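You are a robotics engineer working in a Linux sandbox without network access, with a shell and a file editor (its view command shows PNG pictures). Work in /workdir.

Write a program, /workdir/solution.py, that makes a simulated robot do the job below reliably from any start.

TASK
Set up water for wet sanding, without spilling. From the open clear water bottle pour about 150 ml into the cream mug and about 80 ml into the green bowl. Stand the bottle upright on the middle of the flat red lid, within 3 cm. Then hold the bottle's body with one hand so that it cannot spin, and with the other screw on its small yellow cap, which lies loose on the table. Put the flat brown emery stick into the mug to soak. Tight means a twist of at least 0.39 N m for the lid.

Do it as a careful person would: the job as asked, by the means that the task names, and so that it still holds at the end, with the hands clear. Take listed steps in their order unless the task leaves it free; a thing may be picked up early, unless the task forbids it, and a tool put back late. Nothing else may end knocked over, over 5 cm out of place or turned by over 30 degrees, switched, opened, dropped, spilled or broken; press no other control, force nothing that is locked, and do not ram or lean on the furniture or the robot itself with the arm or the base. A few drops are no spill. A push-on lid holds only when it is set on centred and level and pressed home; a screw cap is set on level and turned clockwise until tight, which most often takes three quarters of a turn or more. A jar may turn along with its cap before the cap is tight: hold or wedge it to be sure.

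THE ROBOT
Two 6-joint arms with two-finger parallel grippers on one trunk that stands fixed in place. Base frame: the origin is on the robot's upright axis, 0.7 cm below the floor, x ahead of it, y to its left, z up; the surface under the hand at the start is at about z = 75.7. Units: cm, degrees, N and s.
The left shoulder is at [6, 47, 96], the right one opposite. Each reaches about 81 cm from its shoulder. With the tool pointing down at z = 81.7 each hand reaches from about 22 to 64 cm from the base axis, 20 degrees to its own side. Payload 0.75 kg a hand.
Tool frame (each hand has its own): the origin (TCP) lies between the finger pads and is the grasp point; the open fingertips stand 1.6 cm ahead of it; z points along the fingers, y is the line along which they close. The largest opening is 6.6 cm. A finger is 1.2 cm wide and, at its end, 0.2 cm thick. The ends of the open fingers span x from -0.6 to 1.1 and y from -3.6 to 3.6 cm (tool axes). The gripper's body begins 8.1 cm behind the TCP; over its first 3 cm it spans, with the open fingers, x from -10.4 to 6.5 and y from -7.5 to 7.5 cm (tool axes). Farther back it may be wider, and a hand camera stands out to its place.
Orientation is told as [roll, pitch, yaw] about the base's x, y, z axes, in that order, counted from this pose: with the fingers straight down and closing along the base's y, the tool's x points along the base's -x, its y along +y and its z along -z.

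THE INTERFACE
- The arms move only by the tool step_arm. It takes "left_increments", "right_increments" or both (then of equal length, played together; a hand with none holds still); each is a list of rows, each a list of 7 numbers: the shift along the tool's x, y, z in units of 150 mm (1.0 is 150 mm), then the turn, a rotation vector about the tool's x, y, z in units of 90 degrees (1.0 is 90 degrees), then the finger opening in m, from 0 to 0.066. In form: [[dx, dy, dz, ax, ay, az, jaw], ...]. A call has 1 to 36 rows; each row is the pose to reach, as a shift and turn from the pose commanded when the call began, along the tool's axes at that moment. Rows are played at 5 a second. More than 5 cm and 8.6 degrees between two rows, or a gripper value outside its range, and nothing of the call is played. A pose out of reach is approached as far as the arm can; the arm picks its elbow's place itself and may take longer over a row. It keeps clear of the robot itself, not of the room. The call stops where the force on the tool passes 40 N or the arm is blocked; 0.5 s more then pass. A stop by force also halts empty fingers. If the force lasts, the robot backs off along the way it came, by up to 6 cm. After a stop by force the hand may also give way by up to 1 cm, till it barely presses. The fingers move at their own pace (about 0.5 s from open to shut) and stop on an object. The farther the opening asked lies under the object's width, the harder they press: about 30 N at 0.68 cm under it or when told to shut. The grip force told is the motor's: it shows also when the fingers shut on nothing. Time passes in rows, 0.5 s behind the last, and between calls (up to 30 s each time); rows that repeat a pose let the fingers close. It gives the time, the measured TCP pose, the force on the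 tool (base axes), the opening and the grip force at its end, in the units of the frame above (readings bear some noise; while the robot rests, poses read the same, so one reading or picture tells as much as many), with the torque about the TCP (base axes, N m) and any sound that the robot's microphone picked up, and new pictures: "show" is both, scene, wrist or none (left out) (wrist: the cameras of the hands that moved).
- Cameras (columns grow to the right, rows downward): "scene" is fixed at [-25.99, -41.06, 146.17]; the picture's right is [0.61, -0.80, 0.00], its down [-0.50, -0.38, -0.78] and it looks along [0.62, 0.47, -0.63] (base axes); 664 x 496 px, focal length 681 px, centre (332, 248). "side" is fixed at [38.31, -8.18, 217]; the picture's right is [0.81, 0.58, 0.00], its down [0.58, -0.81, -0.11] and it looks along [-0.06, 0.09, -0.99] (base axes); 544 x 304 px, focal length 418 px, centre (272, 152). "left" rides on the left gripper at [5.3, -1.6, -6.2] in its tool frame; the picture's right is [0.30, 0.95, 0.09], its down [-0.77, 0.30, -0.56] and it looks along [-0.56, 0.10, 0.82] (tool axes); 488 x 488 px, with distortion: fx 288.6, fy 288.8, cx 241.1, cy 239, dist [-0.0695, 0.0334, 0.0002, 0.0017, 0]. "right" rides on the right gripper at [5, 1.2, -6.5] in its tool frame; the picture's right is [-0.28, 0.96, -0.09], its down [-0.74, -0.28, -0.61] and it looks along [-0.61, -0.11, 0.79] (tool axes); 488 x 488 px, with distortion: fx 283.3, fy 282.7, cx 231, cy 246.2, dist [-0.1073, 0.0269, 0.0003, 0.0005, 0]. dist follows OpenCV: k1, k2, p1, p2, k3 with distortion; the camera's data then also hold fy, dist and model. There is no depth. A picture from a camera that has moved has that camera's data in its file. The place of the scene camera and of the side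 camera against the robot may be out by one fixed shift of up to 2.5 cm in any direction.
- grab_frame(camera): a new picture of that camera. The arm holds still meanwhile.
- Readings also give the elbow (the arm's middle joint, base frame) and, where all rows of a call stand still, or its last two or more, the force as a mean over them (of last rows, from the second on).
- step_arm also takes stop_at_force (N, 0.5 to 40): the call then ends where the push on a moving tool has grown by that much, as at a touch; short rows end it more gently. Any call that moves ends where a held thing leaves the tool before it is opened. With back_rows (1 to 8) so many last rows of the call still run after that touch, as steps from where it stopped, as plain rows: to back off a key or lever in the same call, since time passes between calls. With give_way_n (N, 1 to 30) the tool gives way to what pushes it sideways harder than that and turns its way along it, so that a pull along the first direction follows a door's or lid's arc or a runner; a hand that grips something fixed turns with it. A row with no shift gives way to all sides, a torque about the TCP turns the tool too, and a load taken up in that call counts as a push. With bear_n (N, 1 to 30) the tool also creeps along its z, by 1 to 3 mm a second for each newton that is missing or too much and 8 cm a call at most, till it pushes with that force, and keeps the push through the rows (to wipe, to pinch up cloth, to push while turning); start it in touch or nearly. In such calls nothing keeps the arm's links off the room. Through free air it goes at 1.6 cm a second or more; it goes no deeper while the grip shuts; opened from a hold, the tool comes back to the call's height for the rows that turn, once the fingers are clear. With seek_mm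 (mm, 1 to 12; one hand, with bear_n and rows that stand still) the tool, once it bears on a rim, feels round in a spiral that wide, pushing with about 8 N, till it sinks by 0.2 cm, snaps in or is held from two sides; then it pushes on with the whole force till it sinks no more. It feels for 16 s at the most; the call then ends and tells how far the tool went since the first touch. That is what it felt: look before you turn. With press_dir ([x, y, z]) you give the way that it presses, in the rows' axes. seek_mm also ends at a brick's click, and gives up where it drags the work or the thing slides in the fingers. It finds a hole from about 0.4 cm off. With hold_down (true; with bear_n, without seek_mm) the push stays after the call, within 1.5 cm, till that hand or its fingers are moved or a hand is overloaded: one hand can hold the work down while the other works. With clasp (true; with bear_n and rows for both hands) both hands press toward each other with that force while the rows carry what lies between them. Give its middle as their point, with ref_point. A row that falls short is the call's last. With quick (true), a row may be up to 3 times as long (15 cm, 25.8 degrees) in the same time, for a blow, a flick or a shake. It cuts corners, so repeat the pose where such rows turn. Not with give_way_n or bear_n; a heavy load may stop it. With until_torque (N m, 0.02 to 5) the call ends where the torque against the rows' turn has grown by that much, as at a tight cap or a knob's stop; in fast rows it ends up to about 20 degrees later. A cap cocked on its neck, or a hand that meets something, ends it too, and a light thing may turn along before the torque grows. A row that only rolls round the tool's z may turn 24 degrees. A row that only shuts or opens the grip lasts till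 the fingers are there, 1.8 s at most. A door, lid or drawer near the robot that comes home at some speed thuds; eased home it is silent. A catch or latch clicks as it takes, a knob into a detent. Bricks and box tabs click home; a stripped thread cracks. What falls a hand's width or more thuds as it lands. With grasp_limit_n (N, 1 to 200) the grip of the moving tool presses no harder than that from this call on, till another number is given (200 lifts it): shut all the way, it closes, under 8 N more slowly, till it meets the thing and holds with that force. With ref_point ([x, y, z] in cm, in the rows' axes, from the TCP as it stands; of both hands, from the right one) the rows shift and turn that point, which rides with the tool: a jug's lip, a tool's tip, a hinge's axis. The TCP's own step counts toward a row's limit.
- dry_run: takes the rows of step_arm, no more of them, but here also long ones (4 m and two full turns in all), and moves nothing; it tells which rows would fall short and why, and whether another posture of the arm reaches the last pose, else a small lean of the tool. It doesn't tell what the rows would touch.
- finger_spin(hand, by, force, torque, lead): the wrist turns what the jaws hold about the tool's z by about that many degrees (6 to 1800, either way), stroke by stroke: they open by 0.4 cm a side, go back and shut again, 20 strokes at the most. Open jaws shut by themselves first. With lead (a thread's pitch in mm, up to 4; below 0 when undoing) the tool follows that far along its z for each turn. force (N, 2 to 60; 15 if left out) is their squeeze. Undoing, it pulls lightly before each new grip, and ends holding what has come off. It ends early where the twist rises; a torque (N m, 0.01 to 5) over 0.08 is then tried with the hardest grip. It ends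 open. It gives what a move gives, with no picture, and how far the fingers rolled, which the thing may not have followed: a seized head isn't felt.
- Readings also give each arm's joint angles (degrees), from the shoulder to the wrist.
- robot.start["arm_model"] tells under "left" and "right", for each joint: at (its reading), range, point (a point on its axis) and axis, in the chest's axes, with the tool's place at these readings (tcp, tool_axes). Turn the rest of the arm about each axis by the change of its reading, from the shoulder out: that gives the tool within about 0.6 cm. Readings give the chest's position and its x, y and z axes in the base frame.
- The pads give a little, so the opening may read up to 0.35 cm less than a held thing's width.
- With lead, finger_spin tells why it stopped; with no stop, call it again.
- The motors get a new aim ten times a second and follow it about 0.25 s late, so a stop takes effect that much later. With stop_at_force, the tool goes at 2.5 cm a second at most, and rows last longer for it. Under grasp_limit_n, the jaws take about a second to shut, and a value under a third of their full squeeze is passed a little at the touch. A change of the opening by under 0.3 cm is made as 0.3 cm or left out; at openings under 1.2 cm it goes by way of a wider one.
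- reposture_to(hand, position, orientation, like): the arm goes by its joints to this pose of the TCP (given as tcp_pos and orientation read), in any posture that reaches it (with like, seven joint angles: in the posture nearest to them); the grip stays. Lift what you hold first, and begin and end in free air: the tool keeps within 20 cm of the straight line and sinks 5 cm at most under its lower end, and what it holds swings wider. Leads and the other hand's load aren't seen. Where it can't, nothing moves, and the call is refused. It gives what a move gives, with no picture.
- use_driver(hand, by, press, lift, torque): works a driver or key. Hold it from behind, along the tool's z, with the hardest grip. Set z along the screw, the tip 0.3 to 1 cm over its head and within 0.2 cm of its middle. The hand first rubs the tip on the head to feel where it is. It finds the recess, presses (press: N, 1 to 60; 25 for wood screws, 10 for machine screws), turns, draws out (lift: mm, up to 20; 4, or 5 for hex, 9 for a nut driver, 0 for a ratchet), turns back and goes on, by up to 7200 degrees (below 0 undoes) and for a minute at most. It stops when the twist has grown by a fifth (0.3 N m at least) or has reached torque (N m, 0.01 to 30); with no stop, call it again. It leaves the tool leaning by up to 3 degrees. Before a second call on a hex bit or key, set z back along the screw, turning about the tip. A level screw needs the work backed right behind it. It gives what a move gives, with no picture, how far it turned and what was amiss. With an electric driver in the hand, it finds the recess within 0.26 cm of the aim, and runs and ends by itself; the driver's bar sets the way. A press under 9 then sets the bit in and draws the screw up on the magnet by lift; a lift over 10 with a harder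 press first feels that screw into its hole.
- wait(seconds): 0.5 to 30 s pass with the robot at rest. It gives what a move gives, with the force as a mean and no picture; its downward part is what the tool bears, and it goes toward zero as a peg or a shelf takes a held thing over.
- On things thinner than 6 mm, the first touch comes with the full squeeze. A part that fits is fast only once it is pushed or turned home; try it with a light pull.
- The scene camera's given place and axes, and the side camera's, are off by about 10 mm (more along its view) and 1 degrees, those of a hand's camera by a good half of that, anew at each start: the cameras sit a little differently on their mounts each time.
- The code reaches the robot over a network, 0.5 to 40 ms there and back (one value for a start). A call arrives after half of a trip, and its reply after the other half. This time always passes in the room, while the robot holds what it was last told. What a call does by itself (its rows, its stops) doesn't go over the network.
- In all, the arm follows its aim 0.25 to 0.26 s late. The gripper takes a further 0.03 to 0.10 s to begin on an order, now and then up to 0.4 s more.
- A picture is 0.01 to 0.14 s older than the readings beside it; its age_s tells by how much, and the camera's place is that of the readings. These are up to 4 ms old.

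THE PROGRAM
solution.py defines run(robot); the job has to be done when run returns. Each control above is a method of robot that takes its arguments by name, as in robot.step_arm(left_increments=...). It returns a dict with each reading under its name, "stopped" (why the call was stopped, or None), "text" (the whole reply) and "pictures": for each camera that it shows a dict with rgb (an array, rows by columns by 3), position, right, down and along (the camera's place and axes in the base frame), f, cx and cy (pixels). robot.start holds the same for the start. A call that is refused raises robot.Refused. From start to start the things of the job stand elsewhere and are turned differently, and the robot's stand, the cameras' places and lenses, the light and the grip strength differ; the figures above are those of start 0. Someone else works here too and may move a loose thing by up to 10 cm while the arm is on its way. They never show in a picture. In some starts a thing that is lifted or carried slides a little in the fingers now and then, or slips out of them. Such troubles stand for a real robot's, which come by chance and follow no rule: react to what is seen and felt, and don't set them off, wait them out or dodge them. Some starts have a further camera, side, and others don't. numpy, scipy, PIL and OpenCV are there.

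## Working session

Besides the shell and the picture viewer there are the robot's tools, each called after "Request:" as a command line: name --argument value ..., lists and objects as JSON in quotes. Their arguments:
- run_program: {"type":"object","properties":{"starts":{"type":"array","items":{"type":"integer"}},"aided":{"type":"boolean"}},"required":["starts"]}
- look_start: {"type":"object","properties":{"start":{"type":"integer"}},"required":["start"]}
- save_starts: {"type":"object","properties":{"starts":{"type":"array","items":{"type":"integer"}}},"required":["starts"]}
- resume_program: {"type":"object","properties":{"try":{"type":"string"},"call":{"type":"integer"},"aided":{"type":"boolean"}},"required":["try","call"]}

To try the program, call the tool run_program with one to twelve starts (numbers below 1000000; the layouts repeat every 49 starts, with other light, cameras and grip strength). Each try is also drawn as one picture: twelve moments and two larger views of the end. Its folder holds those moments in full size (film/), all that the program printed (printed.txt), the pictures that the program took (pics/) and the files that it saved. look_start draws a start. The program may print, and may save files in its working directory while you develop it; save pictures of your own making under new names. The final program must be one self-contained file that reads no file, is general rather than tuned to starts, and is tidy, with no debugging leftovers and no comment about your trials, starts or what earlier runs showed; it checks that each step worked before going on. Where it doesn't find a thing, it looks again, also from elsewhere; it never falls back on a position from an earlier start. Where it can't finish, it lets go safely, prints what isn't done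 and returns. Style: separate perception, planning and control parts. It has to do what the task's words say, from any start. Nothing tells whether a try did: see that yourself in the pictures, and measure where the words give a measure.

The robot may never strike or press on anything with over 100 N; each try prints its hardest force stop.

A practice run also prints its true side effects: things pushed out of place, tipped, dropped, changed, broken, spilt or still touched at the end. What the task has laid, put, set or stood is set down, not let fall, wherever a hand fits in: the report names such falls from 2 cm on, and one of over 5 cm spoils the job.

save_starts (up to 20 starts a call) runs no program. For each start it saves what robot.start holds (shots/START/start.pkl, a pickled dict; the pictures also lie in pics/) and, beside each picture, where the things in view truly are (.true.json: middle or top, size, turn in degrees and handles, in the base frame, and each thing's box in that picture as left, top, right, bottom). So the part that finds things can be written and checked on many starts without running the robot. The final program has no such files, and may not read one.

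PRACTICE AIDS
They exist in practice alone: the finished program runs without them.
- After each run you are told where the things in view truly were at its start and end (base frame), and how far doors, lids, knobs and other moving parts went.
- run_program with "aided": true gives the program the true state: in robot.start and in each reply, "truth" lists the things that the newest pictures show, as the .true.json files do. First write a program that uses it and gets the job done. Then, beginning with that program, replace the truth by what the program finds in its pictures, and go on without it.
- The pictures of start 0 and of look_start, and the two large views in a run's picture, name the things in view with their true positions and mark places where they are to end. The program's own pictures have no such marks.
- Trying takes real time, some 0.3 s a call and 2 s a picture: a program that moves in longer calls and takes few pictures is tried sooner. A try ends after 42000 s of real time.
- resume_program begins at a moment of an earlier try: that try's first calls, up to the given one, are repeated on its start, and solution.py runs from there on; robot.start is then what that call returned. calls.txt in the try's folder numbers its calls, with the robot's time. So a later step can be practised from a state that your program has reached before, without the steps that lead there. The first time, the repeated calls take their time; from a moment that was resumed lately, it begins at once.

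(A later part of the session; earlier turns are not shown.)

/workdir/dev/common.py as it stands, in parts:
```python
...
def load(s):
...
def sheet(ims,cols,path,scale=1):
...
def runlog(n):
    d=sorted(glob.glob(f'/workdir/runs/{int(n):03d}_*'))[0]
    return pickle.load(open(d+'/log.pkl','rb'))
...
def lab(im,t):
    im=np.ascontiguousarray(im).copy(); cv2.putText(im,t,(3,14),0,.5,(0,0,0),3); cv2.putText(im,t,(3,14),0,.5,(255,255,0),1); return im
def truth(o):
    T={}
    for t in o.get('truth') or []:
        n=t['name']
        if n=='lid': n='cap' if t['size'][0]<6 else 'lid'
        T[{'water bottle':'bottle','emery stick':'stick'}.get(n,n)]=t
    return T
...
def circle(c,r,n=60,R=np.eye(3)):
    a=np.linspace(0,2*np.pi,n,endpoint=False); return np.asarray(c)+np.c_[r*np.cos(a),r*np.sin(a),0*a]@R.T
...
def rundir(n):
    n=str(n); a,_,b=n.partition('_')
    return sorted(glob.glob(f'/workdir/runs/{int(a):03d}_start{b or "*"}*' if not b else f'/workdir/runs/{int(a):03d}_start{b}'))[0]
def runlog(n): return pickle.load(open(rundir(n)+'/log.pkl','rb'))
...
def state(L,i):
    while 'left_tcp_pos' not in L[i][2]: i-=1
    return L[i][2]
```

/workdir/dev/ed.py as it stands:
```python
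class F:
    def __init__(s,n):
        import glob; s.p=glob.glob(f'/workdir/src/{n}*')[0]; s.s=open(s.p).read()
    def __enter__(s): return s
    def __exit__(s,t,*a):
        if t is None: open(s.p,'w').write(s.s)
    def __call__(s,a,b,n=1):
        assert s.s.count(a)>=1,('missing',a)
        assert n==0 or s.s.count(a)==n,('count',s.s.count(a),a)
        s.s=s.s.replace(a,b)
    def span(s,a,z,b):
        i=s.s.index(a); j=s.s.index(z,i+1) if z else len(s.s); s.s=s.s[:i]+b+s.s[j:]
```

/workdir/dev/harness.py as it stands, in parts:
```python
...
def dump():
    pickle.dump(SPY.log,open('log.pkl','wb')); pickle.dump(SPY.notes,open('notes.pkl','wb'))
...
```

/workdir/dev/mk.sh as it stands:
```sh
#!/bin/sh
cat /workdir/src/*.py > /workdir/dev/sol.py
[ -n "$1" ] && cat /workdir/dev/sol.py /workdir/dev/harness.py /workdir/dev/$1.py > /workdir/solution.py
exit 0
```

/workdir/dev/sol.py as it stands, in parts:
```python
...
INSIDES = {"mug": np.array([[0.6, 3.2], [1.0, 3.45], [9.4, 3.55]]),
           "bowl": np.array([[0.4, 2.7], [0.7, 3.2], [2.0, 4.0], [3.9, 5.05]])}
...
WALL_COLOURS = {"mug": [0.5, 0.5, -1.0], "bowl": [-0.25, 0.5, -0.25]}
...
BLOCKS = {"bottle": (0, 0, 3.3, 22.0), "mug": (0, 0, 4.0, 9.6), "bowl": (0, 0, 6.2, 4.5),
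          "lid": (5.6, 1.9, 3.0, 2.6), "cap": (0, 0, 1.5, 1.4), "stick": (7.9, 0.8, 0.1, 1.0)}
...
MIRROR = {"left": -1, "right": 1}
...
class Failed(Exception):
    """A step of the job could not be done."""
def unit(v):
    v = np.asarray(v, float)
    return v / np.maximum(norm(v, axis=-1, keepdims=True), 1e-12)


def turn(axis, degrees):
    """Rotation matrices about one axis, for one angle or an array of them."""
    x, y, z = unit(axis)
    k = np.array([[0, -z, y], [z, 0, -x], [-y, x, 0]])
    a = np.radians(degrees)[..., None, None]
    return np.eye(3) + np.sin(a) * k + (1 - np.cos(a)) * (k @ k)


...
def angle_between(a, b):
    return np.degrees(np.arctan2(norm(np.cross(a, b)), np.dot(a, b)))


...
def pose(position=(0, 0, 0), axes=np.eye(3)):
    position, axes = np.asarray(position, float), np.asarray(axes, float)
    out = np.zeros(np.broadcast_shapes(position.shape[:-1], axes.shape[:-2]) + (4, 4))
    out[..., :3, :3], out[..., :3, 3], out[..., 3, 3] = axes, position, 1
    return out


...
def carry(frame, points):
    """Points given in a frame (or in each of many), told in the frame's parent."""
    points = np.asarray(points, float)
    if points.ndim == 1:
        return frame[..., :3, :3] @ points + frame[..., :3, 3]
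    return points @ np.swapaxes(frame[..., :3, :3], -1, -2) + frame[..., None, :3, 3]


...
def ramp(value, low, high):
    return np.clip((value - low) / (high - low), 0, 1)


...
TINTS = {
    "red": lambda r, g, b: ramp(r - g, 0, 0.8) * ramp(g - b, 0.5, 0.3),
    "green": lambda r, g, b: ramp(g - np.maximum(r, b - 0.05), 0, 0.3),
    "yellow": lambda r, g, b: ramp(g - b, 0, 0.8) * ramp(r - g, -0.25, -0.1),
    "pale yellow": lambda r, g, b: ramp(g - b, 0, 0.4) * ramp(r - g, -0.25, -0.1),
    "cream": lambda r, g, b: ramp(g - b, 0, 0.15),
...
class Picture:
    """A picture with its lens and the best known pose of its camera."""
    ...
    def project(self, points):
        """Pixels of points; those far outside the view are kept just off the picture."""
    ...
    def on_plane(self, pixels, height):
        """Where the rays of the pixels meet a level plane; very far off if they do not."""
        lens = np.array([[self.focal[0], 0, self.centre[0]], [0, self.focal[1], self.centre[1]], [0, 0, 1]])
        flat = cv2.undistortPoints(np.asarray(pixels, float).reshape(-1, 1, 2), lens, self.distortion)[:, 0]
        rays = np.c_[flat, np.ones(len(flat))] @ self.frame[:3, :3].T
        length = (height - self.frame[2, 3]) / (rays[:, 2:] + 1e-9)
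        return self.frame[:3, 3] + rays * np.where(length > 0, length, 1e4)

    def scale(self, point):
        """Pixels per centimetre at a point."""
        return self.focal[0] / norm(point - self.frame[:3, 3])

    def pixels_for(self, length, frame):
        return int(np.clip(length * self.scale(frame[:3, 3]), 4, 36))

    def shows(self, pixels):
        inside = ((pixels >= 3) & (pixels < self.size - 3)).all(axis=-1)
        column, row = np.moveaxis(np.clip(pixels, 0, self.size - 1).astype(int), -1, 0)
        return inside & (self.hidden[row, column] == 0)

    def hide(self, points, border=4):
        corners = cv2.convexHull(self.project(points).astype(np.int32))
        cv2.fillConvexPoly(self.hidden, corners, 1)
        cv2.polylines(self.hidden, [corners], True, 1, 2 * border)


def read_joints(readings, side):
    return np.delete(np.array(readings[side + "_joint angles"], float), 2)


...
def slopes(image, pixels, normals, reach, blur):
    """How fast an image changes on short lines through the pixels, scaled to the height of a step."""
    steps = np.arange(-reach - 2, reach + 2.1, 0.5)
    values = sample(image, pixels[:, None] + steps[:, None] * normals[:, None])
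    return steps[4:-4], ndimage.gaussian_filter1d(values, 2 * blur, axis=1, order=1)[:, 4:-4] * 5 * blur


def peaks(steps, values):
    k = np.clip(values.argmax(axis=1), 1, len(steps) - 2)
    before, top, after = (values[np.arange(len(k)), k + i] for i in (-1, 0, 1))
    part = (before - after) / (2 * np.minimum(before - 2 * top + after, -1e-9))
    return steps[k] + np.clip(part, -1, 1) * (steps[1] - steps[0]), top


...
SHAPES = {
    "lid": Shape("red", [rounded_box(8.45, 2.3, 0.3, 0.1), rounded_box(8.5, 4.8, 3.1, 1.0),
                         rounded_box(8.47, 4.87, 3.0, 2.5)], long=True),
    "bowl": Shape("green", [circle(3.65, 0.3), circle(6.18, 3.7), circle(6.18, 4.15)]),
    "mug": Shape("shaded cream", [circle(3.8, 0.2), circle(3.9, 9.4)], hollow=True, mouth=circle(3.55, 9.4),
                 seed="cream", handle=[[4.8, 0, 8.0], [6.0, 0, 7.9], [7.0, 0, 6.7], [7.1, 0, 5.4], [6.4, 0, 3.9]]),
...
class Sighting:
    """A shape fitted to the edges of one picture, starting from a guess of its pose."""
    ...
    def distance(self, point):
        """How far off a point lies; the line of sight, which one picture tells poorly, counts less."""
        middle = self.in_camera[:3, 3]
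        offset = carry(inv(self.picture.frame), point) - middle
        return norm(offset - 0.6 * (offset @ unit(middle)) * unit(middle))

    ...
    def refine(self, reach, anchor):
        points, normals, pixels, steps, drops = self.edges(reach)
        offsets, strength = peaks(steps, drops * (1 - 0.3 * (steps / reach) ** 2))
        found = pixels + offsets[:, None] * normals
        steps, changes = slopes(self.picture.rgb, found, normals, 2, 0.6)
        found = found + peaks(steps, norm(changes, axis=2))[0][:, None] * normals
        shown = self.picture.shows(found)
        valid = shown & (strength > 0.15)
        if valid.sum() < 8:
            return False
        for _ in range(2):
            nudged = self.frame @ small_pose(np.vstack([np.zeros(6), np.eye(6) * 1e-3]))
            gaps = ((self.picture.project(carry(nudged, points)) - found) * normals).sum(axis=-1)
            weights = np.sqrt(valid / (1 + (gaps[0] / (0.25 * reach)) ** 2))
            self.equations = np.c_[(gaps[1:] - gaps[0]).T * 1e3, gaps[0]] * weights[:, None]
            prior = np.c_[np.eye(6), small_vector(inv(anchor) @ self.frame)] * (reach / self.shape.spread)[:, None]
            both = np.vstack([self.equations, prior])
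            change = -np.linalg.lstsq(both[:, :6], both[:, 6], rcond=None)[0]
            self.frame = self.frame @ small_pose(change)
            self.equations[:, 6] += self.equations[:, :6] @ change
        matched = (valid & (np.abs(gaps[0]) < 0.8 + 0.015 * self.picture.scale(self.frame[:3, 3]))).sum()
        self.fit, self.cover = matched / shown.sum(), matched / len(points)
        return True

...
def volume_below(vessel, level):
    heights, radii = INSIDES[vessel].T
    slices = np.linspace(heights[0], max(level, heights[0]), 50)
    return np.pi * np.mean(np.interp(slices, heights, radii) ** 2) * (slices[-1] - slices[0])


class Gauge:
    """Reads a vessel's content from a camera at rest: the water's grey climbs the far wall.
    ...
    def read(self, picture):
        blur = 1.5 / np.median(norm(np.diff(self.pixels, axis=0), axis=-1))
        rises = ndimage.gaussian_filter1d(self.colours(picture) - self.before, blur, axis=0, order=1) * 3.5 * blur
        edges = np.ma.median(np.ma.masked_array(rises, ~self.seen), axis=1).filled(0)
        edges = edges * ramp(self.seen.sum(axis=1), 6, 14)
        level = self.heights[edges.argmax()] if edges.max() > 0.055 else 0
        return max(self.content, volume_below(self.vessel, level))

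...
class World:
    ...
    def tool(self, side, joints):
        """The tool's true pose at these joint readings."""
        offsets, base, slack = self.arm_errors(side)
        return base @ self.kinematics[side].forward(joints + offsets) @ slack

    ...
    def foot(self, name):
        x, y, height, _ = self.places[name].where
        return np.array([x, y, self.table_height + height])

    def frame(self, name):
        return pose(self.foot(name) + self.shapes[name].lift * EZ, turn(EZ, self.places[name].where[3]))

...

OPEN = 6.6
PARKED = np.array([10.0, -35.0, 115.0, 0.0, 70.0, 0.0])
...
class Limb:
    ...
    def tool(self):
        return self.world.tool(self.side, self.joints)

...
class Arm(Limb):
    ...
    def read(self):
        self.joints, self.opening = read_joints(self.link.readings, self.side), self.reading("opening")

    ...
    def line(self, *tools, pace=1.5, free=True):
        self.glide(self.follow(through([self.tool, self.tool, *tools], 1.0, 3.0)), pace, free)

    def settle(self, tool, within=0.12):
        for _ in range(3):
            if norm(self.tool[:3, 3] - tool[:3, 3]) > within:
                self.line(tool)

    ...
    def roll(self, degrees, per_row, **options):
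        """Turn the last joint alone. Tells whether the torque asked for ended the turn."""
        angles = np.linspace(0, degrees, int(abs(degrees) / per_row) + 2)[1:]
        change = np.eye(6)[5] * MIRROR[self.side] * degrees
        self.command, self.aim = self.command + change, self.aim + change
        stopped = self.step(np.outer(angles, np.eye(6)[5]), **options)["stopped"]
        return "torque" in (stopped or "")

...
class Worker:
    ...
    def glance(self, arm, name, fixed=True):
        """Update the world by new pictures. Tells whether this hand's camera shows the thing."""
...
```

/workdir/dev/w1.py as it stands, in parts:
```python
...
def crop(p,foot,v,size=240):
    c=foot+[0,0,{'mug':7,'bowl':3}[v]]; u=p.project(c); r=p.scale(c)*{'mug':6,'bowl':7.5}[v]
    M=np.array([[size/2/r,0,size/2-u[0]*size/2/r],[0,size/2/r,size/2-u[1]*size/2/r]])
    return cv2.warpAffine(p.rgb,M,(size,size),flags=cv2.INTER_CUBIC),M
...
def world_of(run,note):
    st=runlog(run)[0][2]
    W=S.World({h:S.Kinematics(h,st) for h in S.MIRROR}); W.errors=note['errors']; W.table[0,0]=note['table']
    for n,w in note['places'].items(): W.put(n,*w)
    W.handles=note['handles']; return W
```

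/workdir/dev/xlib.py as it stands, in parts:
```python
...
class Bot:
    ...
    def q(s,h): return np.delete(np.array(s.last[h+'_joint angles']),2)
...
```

View /tmp/a.png

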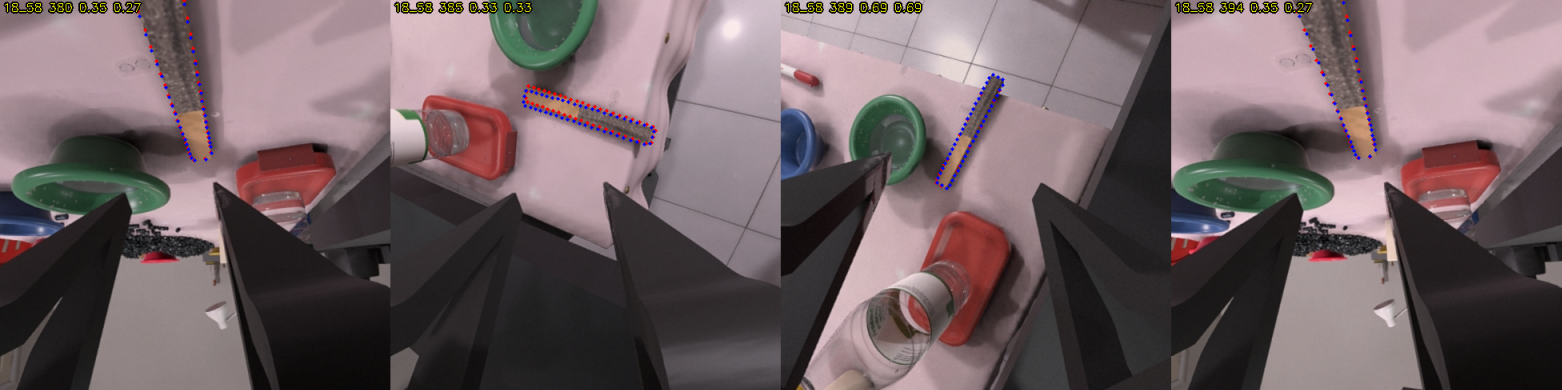

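```bash
cd /workdir/dev; cat >> w1.py <<'EOF'
def noted(r,pred):
    L=runlog(r); N=dict(pickle.load(open(rundir(r)+'/notes.pkl','rb'))); out=[]
    for j,note in N.items():
        for h,F in note['frames'].items():
            I=[i for i in range(max(j-3,1),j+1) if L[i][0]=='grab_frame' and L[i][1]['camera']==h]
            if I and note['cloths'] and pred(L[I[-1]][1]['tag'],h):
                i=I[-1]; p=S.Picture(h,L[i][2]['pictures'][h],state(L,i),note['cloths'][h]); p.frame=F; p.i=i; p.note=note; p.run=r; p.tag=L[i][1]['tag']; p.truth=truth(L[i][2])
                if h in S.MIRROR:
                    for sg in (1,-1): p.hide(S.carry(note['tools'][h],(S.FINGER_CORNERS+S.EY*p.jaw/2)*[1,sg,1]))
                if all(q.i!=i for q in out): out.append(p)
    return out
def place(p,n,sh=None):
    w=p.note['places'][n]; return S.pose(w[:3]+(p.note['table']+(sh.lift if sh else 0))*S.EZ,S.turn(S.EZ,w[3]))
EOF
sed -i 's/0.8 + 0.015 \* self/0.8 + TOL * self/; s/^OPEN = 6.6/OPEN = 6.6; TOL=.015/' sol.py
python3 - <<'EOF'
from w1 import *
R=S.ramp; P=[]
for r in ('17_52','17_62','17_68','17_77','18_58','18_64','18_95','18_51'):
    Q=noted(r,lambda t,h:True); Q=[p for p in Q if 'stick' in p.note['places'] and p.note['places']['stick'][2]<1 and all(g[0]!='stick' for g in p.note['grips'].values()) and p.i<420]
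    P+=[p for p in Q if p.shows(p.project(S.carry(place(p,'stick'),S.SHAPES['stick'].points))).mean()>.45 and (p.source in S.MIRROR or p.i%5==0)]
sc=np.array([p.scale(place(p,'stick')[:3,3]) for p in P]); print(len(P),(sc>9).sum())
S.TINTS.update(b2=lambda r,g,b:R(b,0,-2)*2.5,b3=lambda r,g,b:R(b,-.3,-1.6)*1.6,b4=lambda r,g,b:R(b+3*(b-g),-.3,-2)*1.7,b5=lambda r,g,b:R(b+1.5*(b-g),-.2,-2)*2)
for col in ('brown','b2','b3','b4','b5'):
  for S.TOL in (.015,.05):
    sh=S.SHAPES['stick']; sh.colour=col; F=[]
    for p in P:
        g=place(p,'stick',sh); s=S.Sighting(p,sh,g,p.pixels_for(1.2,g)); F.append((s.fit,s.good and s.distance(g[:3,3])<1.2,s.distance(g[:3,3]))); p.tints.clear()
    F=np.array(F); print(col,S.TOL,'near',F[sc>9].mean(0),'far',F[sc<=9].mean(0))
EOF
```

```text
183 56
brown 0.015 near [0.58 0.57 0.09] far [0.71 0.8  0.14]
brown 0.05 near [0.61 0.64 0.09] far [0.72 0.82 0.14]
b2 0.015 near [0.61 0.57 0.1 ] far [0.72 0.84 0.15]
b2 0.05 near [0.65 0.62 0.1 ] far [0.73 0.85 0.15]
b3 0.015 near [0.58 0.57 0.11] far [0.7  0.84 0.16]
b3 0.05 near [0.63 0.64 0.11] far [0.71 0.84 0.16]
b4 0.015 near [0.73 0.79 0.13] far [0.74 0.85 0.15]
b4 0.05 near [0.8  0.8  0.13] far [0.76 0.86 0.15]
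b5 0.015 near [0.72 0.77 0.13] far [0.73 0.85 0.15]
b5 0.05 near [0.79 0.8  0.13] far [0.75 0.86 0.15]
```

```bash
cd /workdir/dev; python3 - <<'EOF'
from ed import F
with F('20') as f:
    f('ramp(b, 0, -0.8)','2 * ramp(b + 2 * (b - g), -0.2, -2)'); f('0.8 + 0.015 *','0.8 + 0.025 *')
with F('80') as f:
    f('''        self.fixed = [source for source in robot.start["pictures"] if source not in MIRROR]
''','''        self.fixed = [source for source in robot.start["pictures"] if source not in MIRROR]
        self.just_found = None
''')
    f('''            raise Failed(f"the {name} is not to be seen")
''','''            raise Failed(f"the {name} is not to be seen")
        self.just_found = name
''')
    f('''            shown = self.glance(arm, name, fixed=stage == 0)
''','''            shown = self.glance(arm, name, fixed=stage == 0) or stage == 1 or self.just_found == name
''')
    f('''        arm.settle(near, 0.2)
        arm.line(grip, pace=0.5)''','''        self.just_found = None
        arm.settle(near, 0.2)
        arm.line(grip, pace=0.5)''')
EOF
sh mk.sh; python3 - <<'EOF'
from w1 import *
ims=[]
for r in ('18_95','18_51'):
  for v in ('mug','bowl'):
    for p in noted(r,lambda t,h:t.startswith('closeup:'+v)):
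        f=place(p,v)[:3,3]; d=p.frame[:3,3]-f-[0,0,S.BLOCKS[v][3]]; ims.append(lab(crop(p,f,v,200)[0],f'{p.i} d{np.linalg.norm(d):.0f} e{90-S.angle_between(d,S.EZ):.0f}'))
sheet(ims,8,'/tmp/a.png')
EOF
```

```text
(no output)
```

View /tmp/a.png

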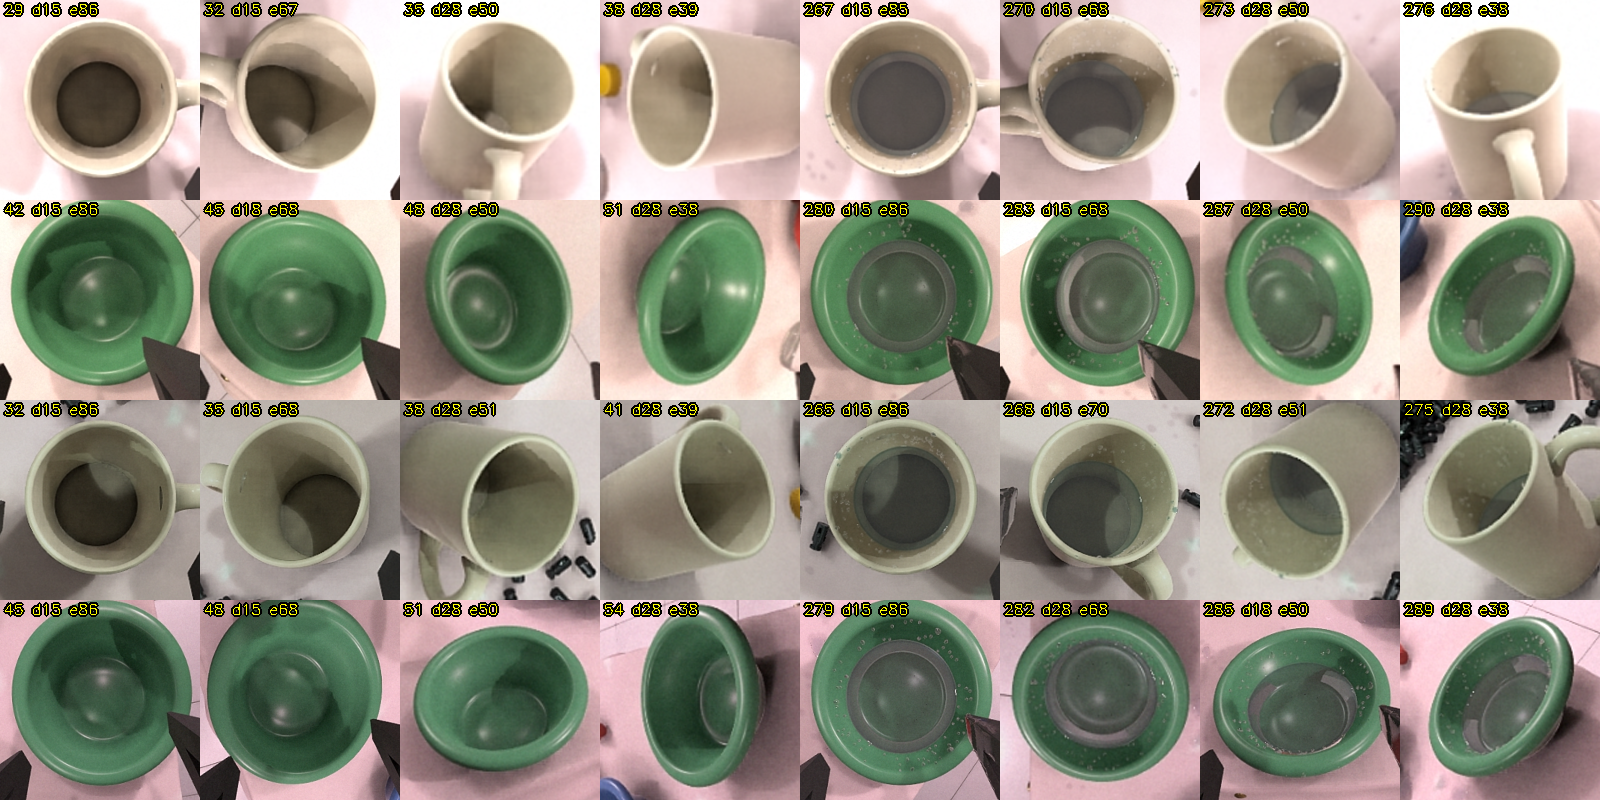

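```bash
cd /workdir/dev; cat > w4.py <<'EOF'
from w1 import *
from scipy import ndimage
inv=np.linalg.inv; norm=np.linalg.norm
def ringpts(p,f,v,r,h,img,sign,reach,near=None,ridge=False):
    C=S.circle(r,h,120); eye=p.frame[:3,3]-f; top,mo=S.INSIDES[v][-1]
    ok=np.ones(120,bool)
    if h<top-.5: ok=norm((C+(eye-C)*(top-h)/(eye[2]-h))[:,:2],axis=1)<mo-.35
    d=(S.unit(C*[1,1,0])*S.unit(eye-C)).sum(1)
    if near is not None: ok&=(d>-.25) if near else (d<0)
    u=p.project(f+C); t=np.roll(u,-1,0)-np.roll(u,1,0); n=S.unit(t[:,::-1]*[1,-1]); n*=np.sign(((u-u.mean(0))*n).sum(1))[:,None]
    st,sl=S.slopes(img,u,n,reach,1.)
    if ridge: sl=np.gradient(sl,axis=1)
    o,s=S.peaks(st,norm(sl,axis=2) if sl.ndim==3 else sign*sl); q=u+o[:,None]*n; ok&=p.shows(q)
    return q[ok]
def dist(p,x,f,q,r,h,a=0):
    # signed distance (cm) of rays from a circle, across the ray
    P=p.on_plane(q,f[2]+x[2]+h)-f-x[:3]; rad=S.unit(P*[1,1,0]); ray=S.unit(P+f-p.frame[:3,3]); tan=np.cross(S.EZ,rad); nn=S.unit(np.cross(tan,ray))
    return (norm(P[:,:2],axis=1)-r)*abs((nn*rad).sum(1))-a
for v in ('mug','bowl'):
  for r in ('18_95','18_51','18_58','18_64'):
    A=noted(r,lambda t,h:t.startswith('closeup:'+v))
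    for wet in (0,1):
        D=[]; r0,h0={'mug':[(3.4,.6),(3.5,4.3)],'bowl':[(3.0,.4),(4.2,2.4)]}[v][wet]; R,Z,a={'mug':(3.72,9.32,.18),'bowl':(5.7,3.9,.5)}[v]
        for p in A:
            if (p.i>200)!=wet: continue
            f=place(p,v)[:3,3]; lg=np.log(cv2.GaussianBlur(p.rgb.astype(np.float32),(0,0),.7)/np.float32(p.cloth)+.04)
            w=ringpts(p,f,v,r0,h0,lg@np.float32(S.WALL_COLOURS[v]),1,6) if wet else ringpts(p,f,v,r0,h0,lg.mean(2),1 if v=='mug' else -1,5,ridge=True)
            if len(w)>12: D.append((p,f,w,ringpts(p,f,v,R+a,Z,lg,1,3,False if v=='mug' else None),ringpts(p,f,v,R-a,Z,lg,1,3,True)))
        def res(y):
            o=[]
            for k,(p,f,w,out,inn) in enumerate(D):
                x=y[2+3*k:5+3*k]; o+=[dist(p,x,f,w,*y[:2]),dist(p,x,f,out,R,Z,a),x*.3]+([dist(p,x,f,inn,R,Z,-a)] if v=='mug' else [])
            return np.concatenate(o)
        s=least_squares(res,np.r_[r0,h0,np.zeros(3*len(D))],loss='cauchy',f_scale=.04); print(r,v,'water' if wet else 'floor',s.x[:2],np.median(abs(s.fun)).round(3),'dz',s.x[4::3],A[0].truth[v]['size'] if not wet else '')
EOF
python3 w4.py; python3 - <<'EOF'
from common import *
for r in ('17_52','18_64','18_95','18_51'):
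    L=runlog(r); T={}
    for l in L: T.update(truth(l[2]))
    print(T['stick']['foot_top_z'],T['stick']['tilt'],T['mug']['foot_top_z'])
EOF
```

```text
18_95 mug floor [3.11 1.42] 0.026 dz [-0.02 -0.45 -1.3 ] [11.6, 7.8, 9.5]
18_95 mug water [3.38 4.81] 0.032 dz [-0.12 -0.05 -1.21 -1.14] 
18_51 mug floor [3.2  1.12] 0.024 dz [-0.2  -0.13 -0.03] [11.6, 7.8, 9.5]
18_51 mug water [3.36 4.82] 0.028 dz [-0.11 -0.1  -1.01 -0.96] 
18_58 mug floor [3.16 0.96] 0.025 dz [-0.09 -0.31 -1.3 ] [11.6, 7.8, 9.5]
18_58 mug water [3.38 4.63] 0.028 dz [-0.25 -0.41 -1.24 -0.99] 
18_64 mug floor [3.21 0.73] 0.025 dz [-0.16 -0.32 -0.22] [11.6, 7.8, 9.5]
18_64 mug water [3.37 5.02] 0.025 dz [-0.29 -0.03 -1.38  0.03] 
18_95 bowl floor [3.3  0.26] 0.021 dz [ 0.06  0.03 -0.04 -0.04] [12.4, 12.4, 4.5]
18_95 bowl water [4.11 2.47] 0.013 dz [ 0.06  0.05  0.04 -0.03] 
18_51 bowl floor [3.32 0.11] 0.02 dz [ 0.05  0.05  0.08 -0.08] [12.4, 12.4, 4.5]
18_51 bowl water [4.12 2.55] 0.012 dz [ 0.07 -0.01  0.04 -0.02] 
18_58 bowl floor [3.3  0.19] 0.024 dz [ 0.06  0.03  0.07 -0.18] [12.4, 12.4, 4.5]
18_58 bowl water [4.12 2.45] 0.01 dz [0.05 0.03 0.02 0.03] 
18_64 bowl floor [3.3  0.32] 0.026 dz [ 0.04  0.    0.01 -0.06] [12.4, 12.4, 4.5]
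18_64 bowl water [4.13 2.48] 0.013 dz [ 0.03 -0.03 -0.01 -0.  ] 
[76.4, 90.2] 56 [75.7, 85.2]
[76.3, 90.2] 56 [75.6, 85.1]
[75.2, 89.0] 56 [74.5, 84.0]
[75.9, 89.7] 124 [75.2, 84.7]
```

```bash
cd /workdir/dev; sed -i "s/for v in ('mug','bowl'):/for v in ('mug',):/; s/(3.72,9.32,.18)/(3.67,9.27,.23)/; s/x\*.3\]/x*.3,np.full(60,x[2]*.1)]/" w4.py; python3 w4.py; cat > w5.py <<'EOF'
from w1 import *
inv=np.linalg.inv
def series(r):
    L=runlog(r); N=dict(pickle.load(open(rundir(r)+'/notes.pkl','rb'))); out=[]
    for v in ('mug','bowl'):
        idx=[i for i,(n,k,o) in enumerate(L) if n=='grab_frame' and k['tag'] in('pour:'+v,f'pour:{v}/tip')]
        if not idx: continue
        j=max(i for i in N if i<idx[0]); note=N[j]; h=L[idx[0]][1]['camera']; W=world_of(r,note); o=next(k for k,g in note['grips'].items() if g[0]); rows=[]; P=[]
        for i in [j]+idx:
            p=S.Picture(h,L[i][2]['pictures'][h],state(L,i),note['cloths'][h]); p.frame=note['frames'][h]; p.i=i; P.append(p)
            B=W.tool(o,S.read_joints(state(L,i),o))@inv(note['grips'][o][1]); t=truth(L[i][2]).get('bottle',{}).get('tilt',np.nan)
            rows.append([L[i][2].get('clock',state(L,i)['clock']),S.angle_between(B[:3,2],S.EZ),t,0])
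        G=S.Gauge(v,W.foot(v),P[0],0); R=np.array(rows); R[:,3]=[G.read(p) for p in P]; m=R[:,1]>75; R[:,1]+=np.nanmean((R[:,2]-R[:,1])[m]); out.append((v,R,P,G,W.foot(v)))
    return sorted(out,key=lambda a:a[1][0,0])
if __name__=='__main__':
    runs=('18_58','18_64','18_95','18_51'); D={r:[a[:2] for a in series(r)] for r in runs}; pickle.dump(D,open('/tmp/ser.pkl','wb'))
    for v,R in D['18_64']: print(v,R[-24:,:2].T.round(1))
EOF
python3 w5.py
```

```text
18_95 mug floor [3.08 1.65] 0.032 dz [ 0.   -0.32 -0.11] [11.6, 7.8, 9.5]
18_95 mug water [3.39 4.83] 0.037 dz [-0.17 -0.   -0.14 -0.57] 
18_51 mug floor [3.1  1.56] 0.028 dz [ 0.   -0.03 -0.02] [11.6, 7.8, 9.5]
18_51 mug water [3.33 4.83] 0.026 dz [ 0.05  0.06 -0.11 -0.08] 
18_58 mug floor [3.14 1.1 ] 0.019 dz [-0.05 -0.18 -0.05] [11.6, 7.8, 9.5]
18_58 mug water [3.34 4.72] 0.028 dz [-0.12 -0.19 -0.24 -0.18] 
18_64 mug floor [3.17 0.93] 0.021 dz [-0.07 -0.15  0.06] [11.6, 7.8, 9.5]
18_64 mug water [3.37 4.98] 0.022 dz [-0.22  0.06 -0.11  0.19] 
mug [[299.4 303.9 304.9 305.9 306.9 307.8 308.8 309.8 310.8 311.7 312.7 313.7 314.7 315.6 316.6 317.6 318.6 319.5 320.5 321.5 322.5 323.4 324.4 329. ]
 [ 50.9  86.9  86.9  86.9  87.3  87.8  87.8  88.   88.3  88.6  88.6  88.7  88.8  89.4  89.4  89.5  89.9  89.9  90.1  90.1  90.8  90.8  91.1  50.9]]
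bowl [[356.3 357.2 358.2 359.2 360.2 361.2 362.1 363.1 364.1 365.1 366.  367.  368.  368.9 369.9 370.9 371.9 372.8 373.8 374.8 375.8 376.7 377.7 382.1]
 [ 89.3  89.7  90.4  90.5  91.1  91.7  92.3  92.4  93.1  93.4  94.   94.2  94.8  95.2  95.9  95.9  96.2  96.6  96.6  96.7  97.1  97.1  97.5  57.4]]
```

```bash
cd /workdir/dev; cat > w6.py <<'EOF'
from common import *
D=pickle.load(open('/tmp/ser.pkl','rb')); runs=list(D)
Vb=lambda t:np.interp(t,[60,70,74,76,78,80,82,84,86,88,90,92,94,96,98,100,104],[447,422,400,384,360,327,287,245,201,158,118,77,44,20,9,4,0])
def sim(R,V,k,s,d):
    out=[0]; q=0
    for a,b in zip(R,R[1:]):
        dt=b[0]-a[0]; n=int(dt/.05)+1
        for t in (np.arange(n)+.5)/n*dt:
            th=np.interp(t,[.25,.5,.7],[a[1],a[1]-5,a[1]-10]) if b[1]<a[1]-9 else np.interp(t,[.25,dt-.45],[a[1],b[1]])
            q+=k*max(V-q-s*Vb(th-d),0)**1.5*dt/n
        out.append(q)
    return np.array(out)
def res(x,show=False):
    o=[]
    for i,r in enumerate(runs):
        V=x[6+i]
        for v,R in D[r]:
            q=sim(R,V,x[0],x[1],x[5]); V-=q[-1]; m=R[:,3]>36; y=R[:,3]+x[2] if v=='mug' else (R[:,3]-80)*x[3]+80+x[4]; o+=list(((y-q)*np.where(R[:,1]<70,2,1))[m])
            if show: print(r,v,(y-q)[m].round().astype(int),'model',q[-1].round(),'read',R[-1,3].round())
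    return np.array(o)
s=least_squares(res,np.r_[.08,1,0,1,0,0,[280]*len(runs)],loss='soft_l1',f_scale=4,x_scale='jac'); print('k,scale,mugoff,bowlscale,bowloff,dtilt',s.x); res(s.x,1)
EOF
python3 w6.py
```

```text
k,scale,mugoff,bowlscale,bowloff,dtilt [  0.04   0.96   0.23   1.21  18.12   1.46 306.69 282.   317.53 331.74]
18_58 bowl [ 3 -4 -6 -1  1 -1  0 -2  3] model 98.0 read 83.0
18_58 mug [ 1  5  5 -4  3  4 -4  9  4  1  7  3 11  3] model 139.0 read 141.0
18_64 mug [ 0 -4 -4 -3  4 -1  1  2 -5  2  2  3 10 -4  0  0 -1 -1  1  0 -1  1  1  0 -1 -1 -3  2  0  0 -3  6  7 -1 -1  1  0  1  0  1 -1  0  1  0 -1 -1 -1  0  6  6  7 -1  1 -1  2  3 -5] model 146.0 read 141.0
18_64 bowl [ 3  1  1  1  0  2 -2 -3 -5 -6 -3 -1  3] model 99.0 read 83.0
18_95 bowl [ 9  4  1 -3 -3 -3 -3  1] model 94.0 read 78.0
18_95 mug [ 8  1  1 -6  1 -8 -3  0 -2 -6  2 -8  3 -9  0 -2] model 145.0 read 142.0
18_51 bowl [ 1  0  0  1 -2 -6 -4  2] model 99.0 read 83.0
18_51 mug [-3 -5 -7  6 -4 -7  0  2  2  2  7 -3 -4  4 -3] model 146.0 read 144.0/workdir/dev/w6.py:10: RuntimeWarning: overflow encountered in scalar power
  q+=k*max(V-q-s*Vb(th-d),0)**1.5*dt/n
```

```bash
cd /workdir/dev; sed -i "s/^for v in ('mug',):/for v in ():/" w4.py; python3 - <<'EOF'
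from w4 import *
from w5 import series
out=[]
for r in ('18_58','18_64','18_95','18_51','17_52','17_62','17_68','17_77'):
    for v,R,P,G,f in series(r):
        if v!='bowl': continue
        for ml,p in zip(R[:,3],P):
            if ml<28: continue
            H=np.linspace(.4,3.5,50); h=np.interp(ml,[S.volume_below(v,x) for x in H],H); y=np.r_[np.interp(h,*S.INSIDES[v].T),h,0,0,0]
            lg=np.log(cv2.GaussianBlur(p.rgb.astype(np.float32),(0,0),.7)/np.float32(p.cloth)+.04); o=ringpts(p,f,v,6.2,3.95,lg,1,3)
            for reach in (4,2):
                w=ringpts(p,f,v,*y[:2],lg@np.float32(S.WALL_COLOURS[v]),1,reach)
                s=least_squares(lambda y:np.r_[dist(p,y[2:],f,w,*y[:2]),dist(p,y[2:],f,o,5.7,3.95,.5),y[2:]],y,loss='cauchy',f_scale=.04); y=s.x
            out.append([ml,*y[:2],np.median(abs(s.fun[:len(w)]))])
O=np.array(sorted(out)); O=O[O[:,3]<.04]
for c in np.array_split(O,9): print(len(c),np.median(c,0),c.std(0)[1:3])
p=[p for p in noted('18_51',lambda t,h:t.startswith('closeup:bowl'))]; q=[a for a in series('18_64') if a[0]=='bowl'][0]; k=np.argmax(q[1][:,3]>0)
sheet([crop(p[2],place(p[2],'bowl')[:3,3],'bowl',380)[0]]+[crop(q[2][k+i],q[4],'bowl',380)[0] for i in (0,1,2)],4,'/tmp/a.png')
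EOF
```

```text
3 [31.82  3.85  1.01  0.03] [0.01 0.32]
3 [46.01  3.94  1.52  0.04] [0.02 0.04]
3 [57.34  4.02  1.81  0.04] [0.03 0.1 ]
3 [66.4   4.08  2.04  0.04] [0.02 0.03]
3 [67.96  4.09  2.1   0.03] [0.01 0.05]
3 [72.7   4.12  2.19  0.03] [0.01 0.03]
2 [77.55  4.16  2.33  0.03] [0.01 0.01]
2 [82.53  4.19  2.45  0.02] [0. 0.]
2 [84.22  4.2   2.52  0.04] [0.   0.04]
```

View /tmp/a.png

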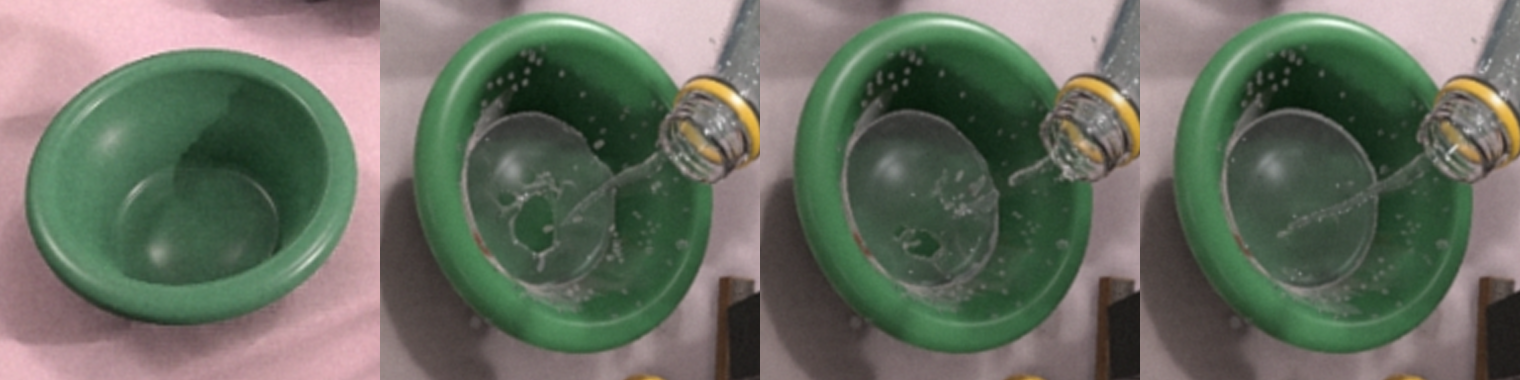

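```bash
cd /workdir/dev; python3 - <<'EOF'
from w5 import *
D={}
for r in ('18_58','18_64','18_95','18_51','17_52','17_62','17_77'):
    D[r]=[]
    for v,R,P,G,f in series(r):
        top,mo=S.INSIDES[v][-1]; M=np.zeros((2,488,488),np.uint8)
        cv2.fillConvexPoly(M[0],cv2.convexHull(P[0].project(f+S.circle(mo-.5,top)).astype(np.int32)),1)
        cv2.fillConvexPoly(M[1],cv2.convexHull(P[0].project(f+np.vstack([S.circle(3,.7),S.circle(3,5.5 if v=='mug' else 1.5)])).astype(np.int32)),1)
        ch=lambda p:np.log(cv2.GaussianBlur(p.rgb.astype(np.float32),(0,0),.8)/p.cloth+.04)@S.WALL_COLOURS[v]
        C=[ch(p) for p in P]; sc=[]
        for a,b in zip(C,C[1:]):
            d=a-b; d=d-cv2.GaussianBlur(d,(0,0),3); d=d[M.all(0)]; sc.append(np.sort(d)[-4]/np.median(abs(d))/1.48)
        sc=np.r_[0,sc]; k=np.argmax(R[:,3]>0); D[r].append((v,np.c_[R,sc])); print(r,v,' '.join(f'{a:.1f}:{b:.0f}' for a,b in zip(R[max(k-8,1):k+1,1],sc[max(k-8,1):k+1])))
pickle.dump(D,open('/tmp/ser.pkl','wb'))
EOF
```

```text
18_58 bowl 81.2:9 81.4:5 82.0:6 82.2:9 82.8:7 83.6:6 83.6:6 84.5:5 84.9:7
18_58 mug 84.3:4 84.8:5 85.5:4 85.5:5 86.5:4 86.7:5 86.8:17 87.4:6
18_64 mug 80.0:5 80.7:4 81.0:4 81.0:5 81.7:5 82.3:4 82.9:6 83.0:7 83.6:6
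18_64 bowl 89.3:5 89.7:10 90.4:9 90.5:7 91.1:14 91.7:4 92.3:4 92.4:3 93.1:4
18_95 bowl 80.0:5 80.6:24 80.7:10 81.4:7 82.0:14 82.3:4 82.9:4 83.1:4 83.8:6
18_95 mug 84.2:4 84.6:4 85.1:3 85.3:4 85.9:8 86.0:6 86.7:6 87.4:6
18_51 bowl 78.8:4 79.2:6 79.7:6 80.3:12 80.6:9 81.1:6 81.4:4 82.0:5 82.2:4
18_51 mug 83.8:4 84.2:5 84.8:4 85.4:4 85.6:7 86.2:6 86.3:4
17_52 mug 72.1:4 72.9:5 74.2:4 74.8:4 75.9:4 77.1:4 77.9:4 79.3:12 80.1:7
17_52 bowl 80.0:6 80.9:5 82.0:8 83.0:6 83.9:4 85.0:5 85.9:5
17_62 mug 75.8:4 77.1:4 77.5:4 78.9:4 79.9:5 81.1:4 81.7:4 82.8:9 83.9:5
17_62 bowl 79.0:6 79.9:6 80.7:5 82.1:8 82.9:10 83.9:5 85.0:7 86.2:6 87.0:10
17_77 mug 75.0:4 75.6:5 76.9:4 77.9:4 78.7:5 79.8:11 81.0:6 82.0:4 82.6:4
17_77 bowl 78.4:8 79.6:3 80.5:4 81.4:8 82.6:4 83.5:4 84.7:3
```

```bash
cd /workdir/dev; python3 - <<'EOF'
from w5 import *
ims=[]
for r in ('18_58','18_64','18_95','18_51'):
    for v,R,P,G,f in series(r):
        k=np.argmax(R[:,3]>0)+(3 if v=='mug' else 0)
        for i in range(k-9,k+1): ims.append(lab(crop(P[i],f,v,220)[0][30:190,30:190],f'{R[i,1]:.1f} {R[i,3]:.0f} #{i}'))
sheet(ims,10,'/tmp/a.png')
EOF
```

```text
(no output)
```

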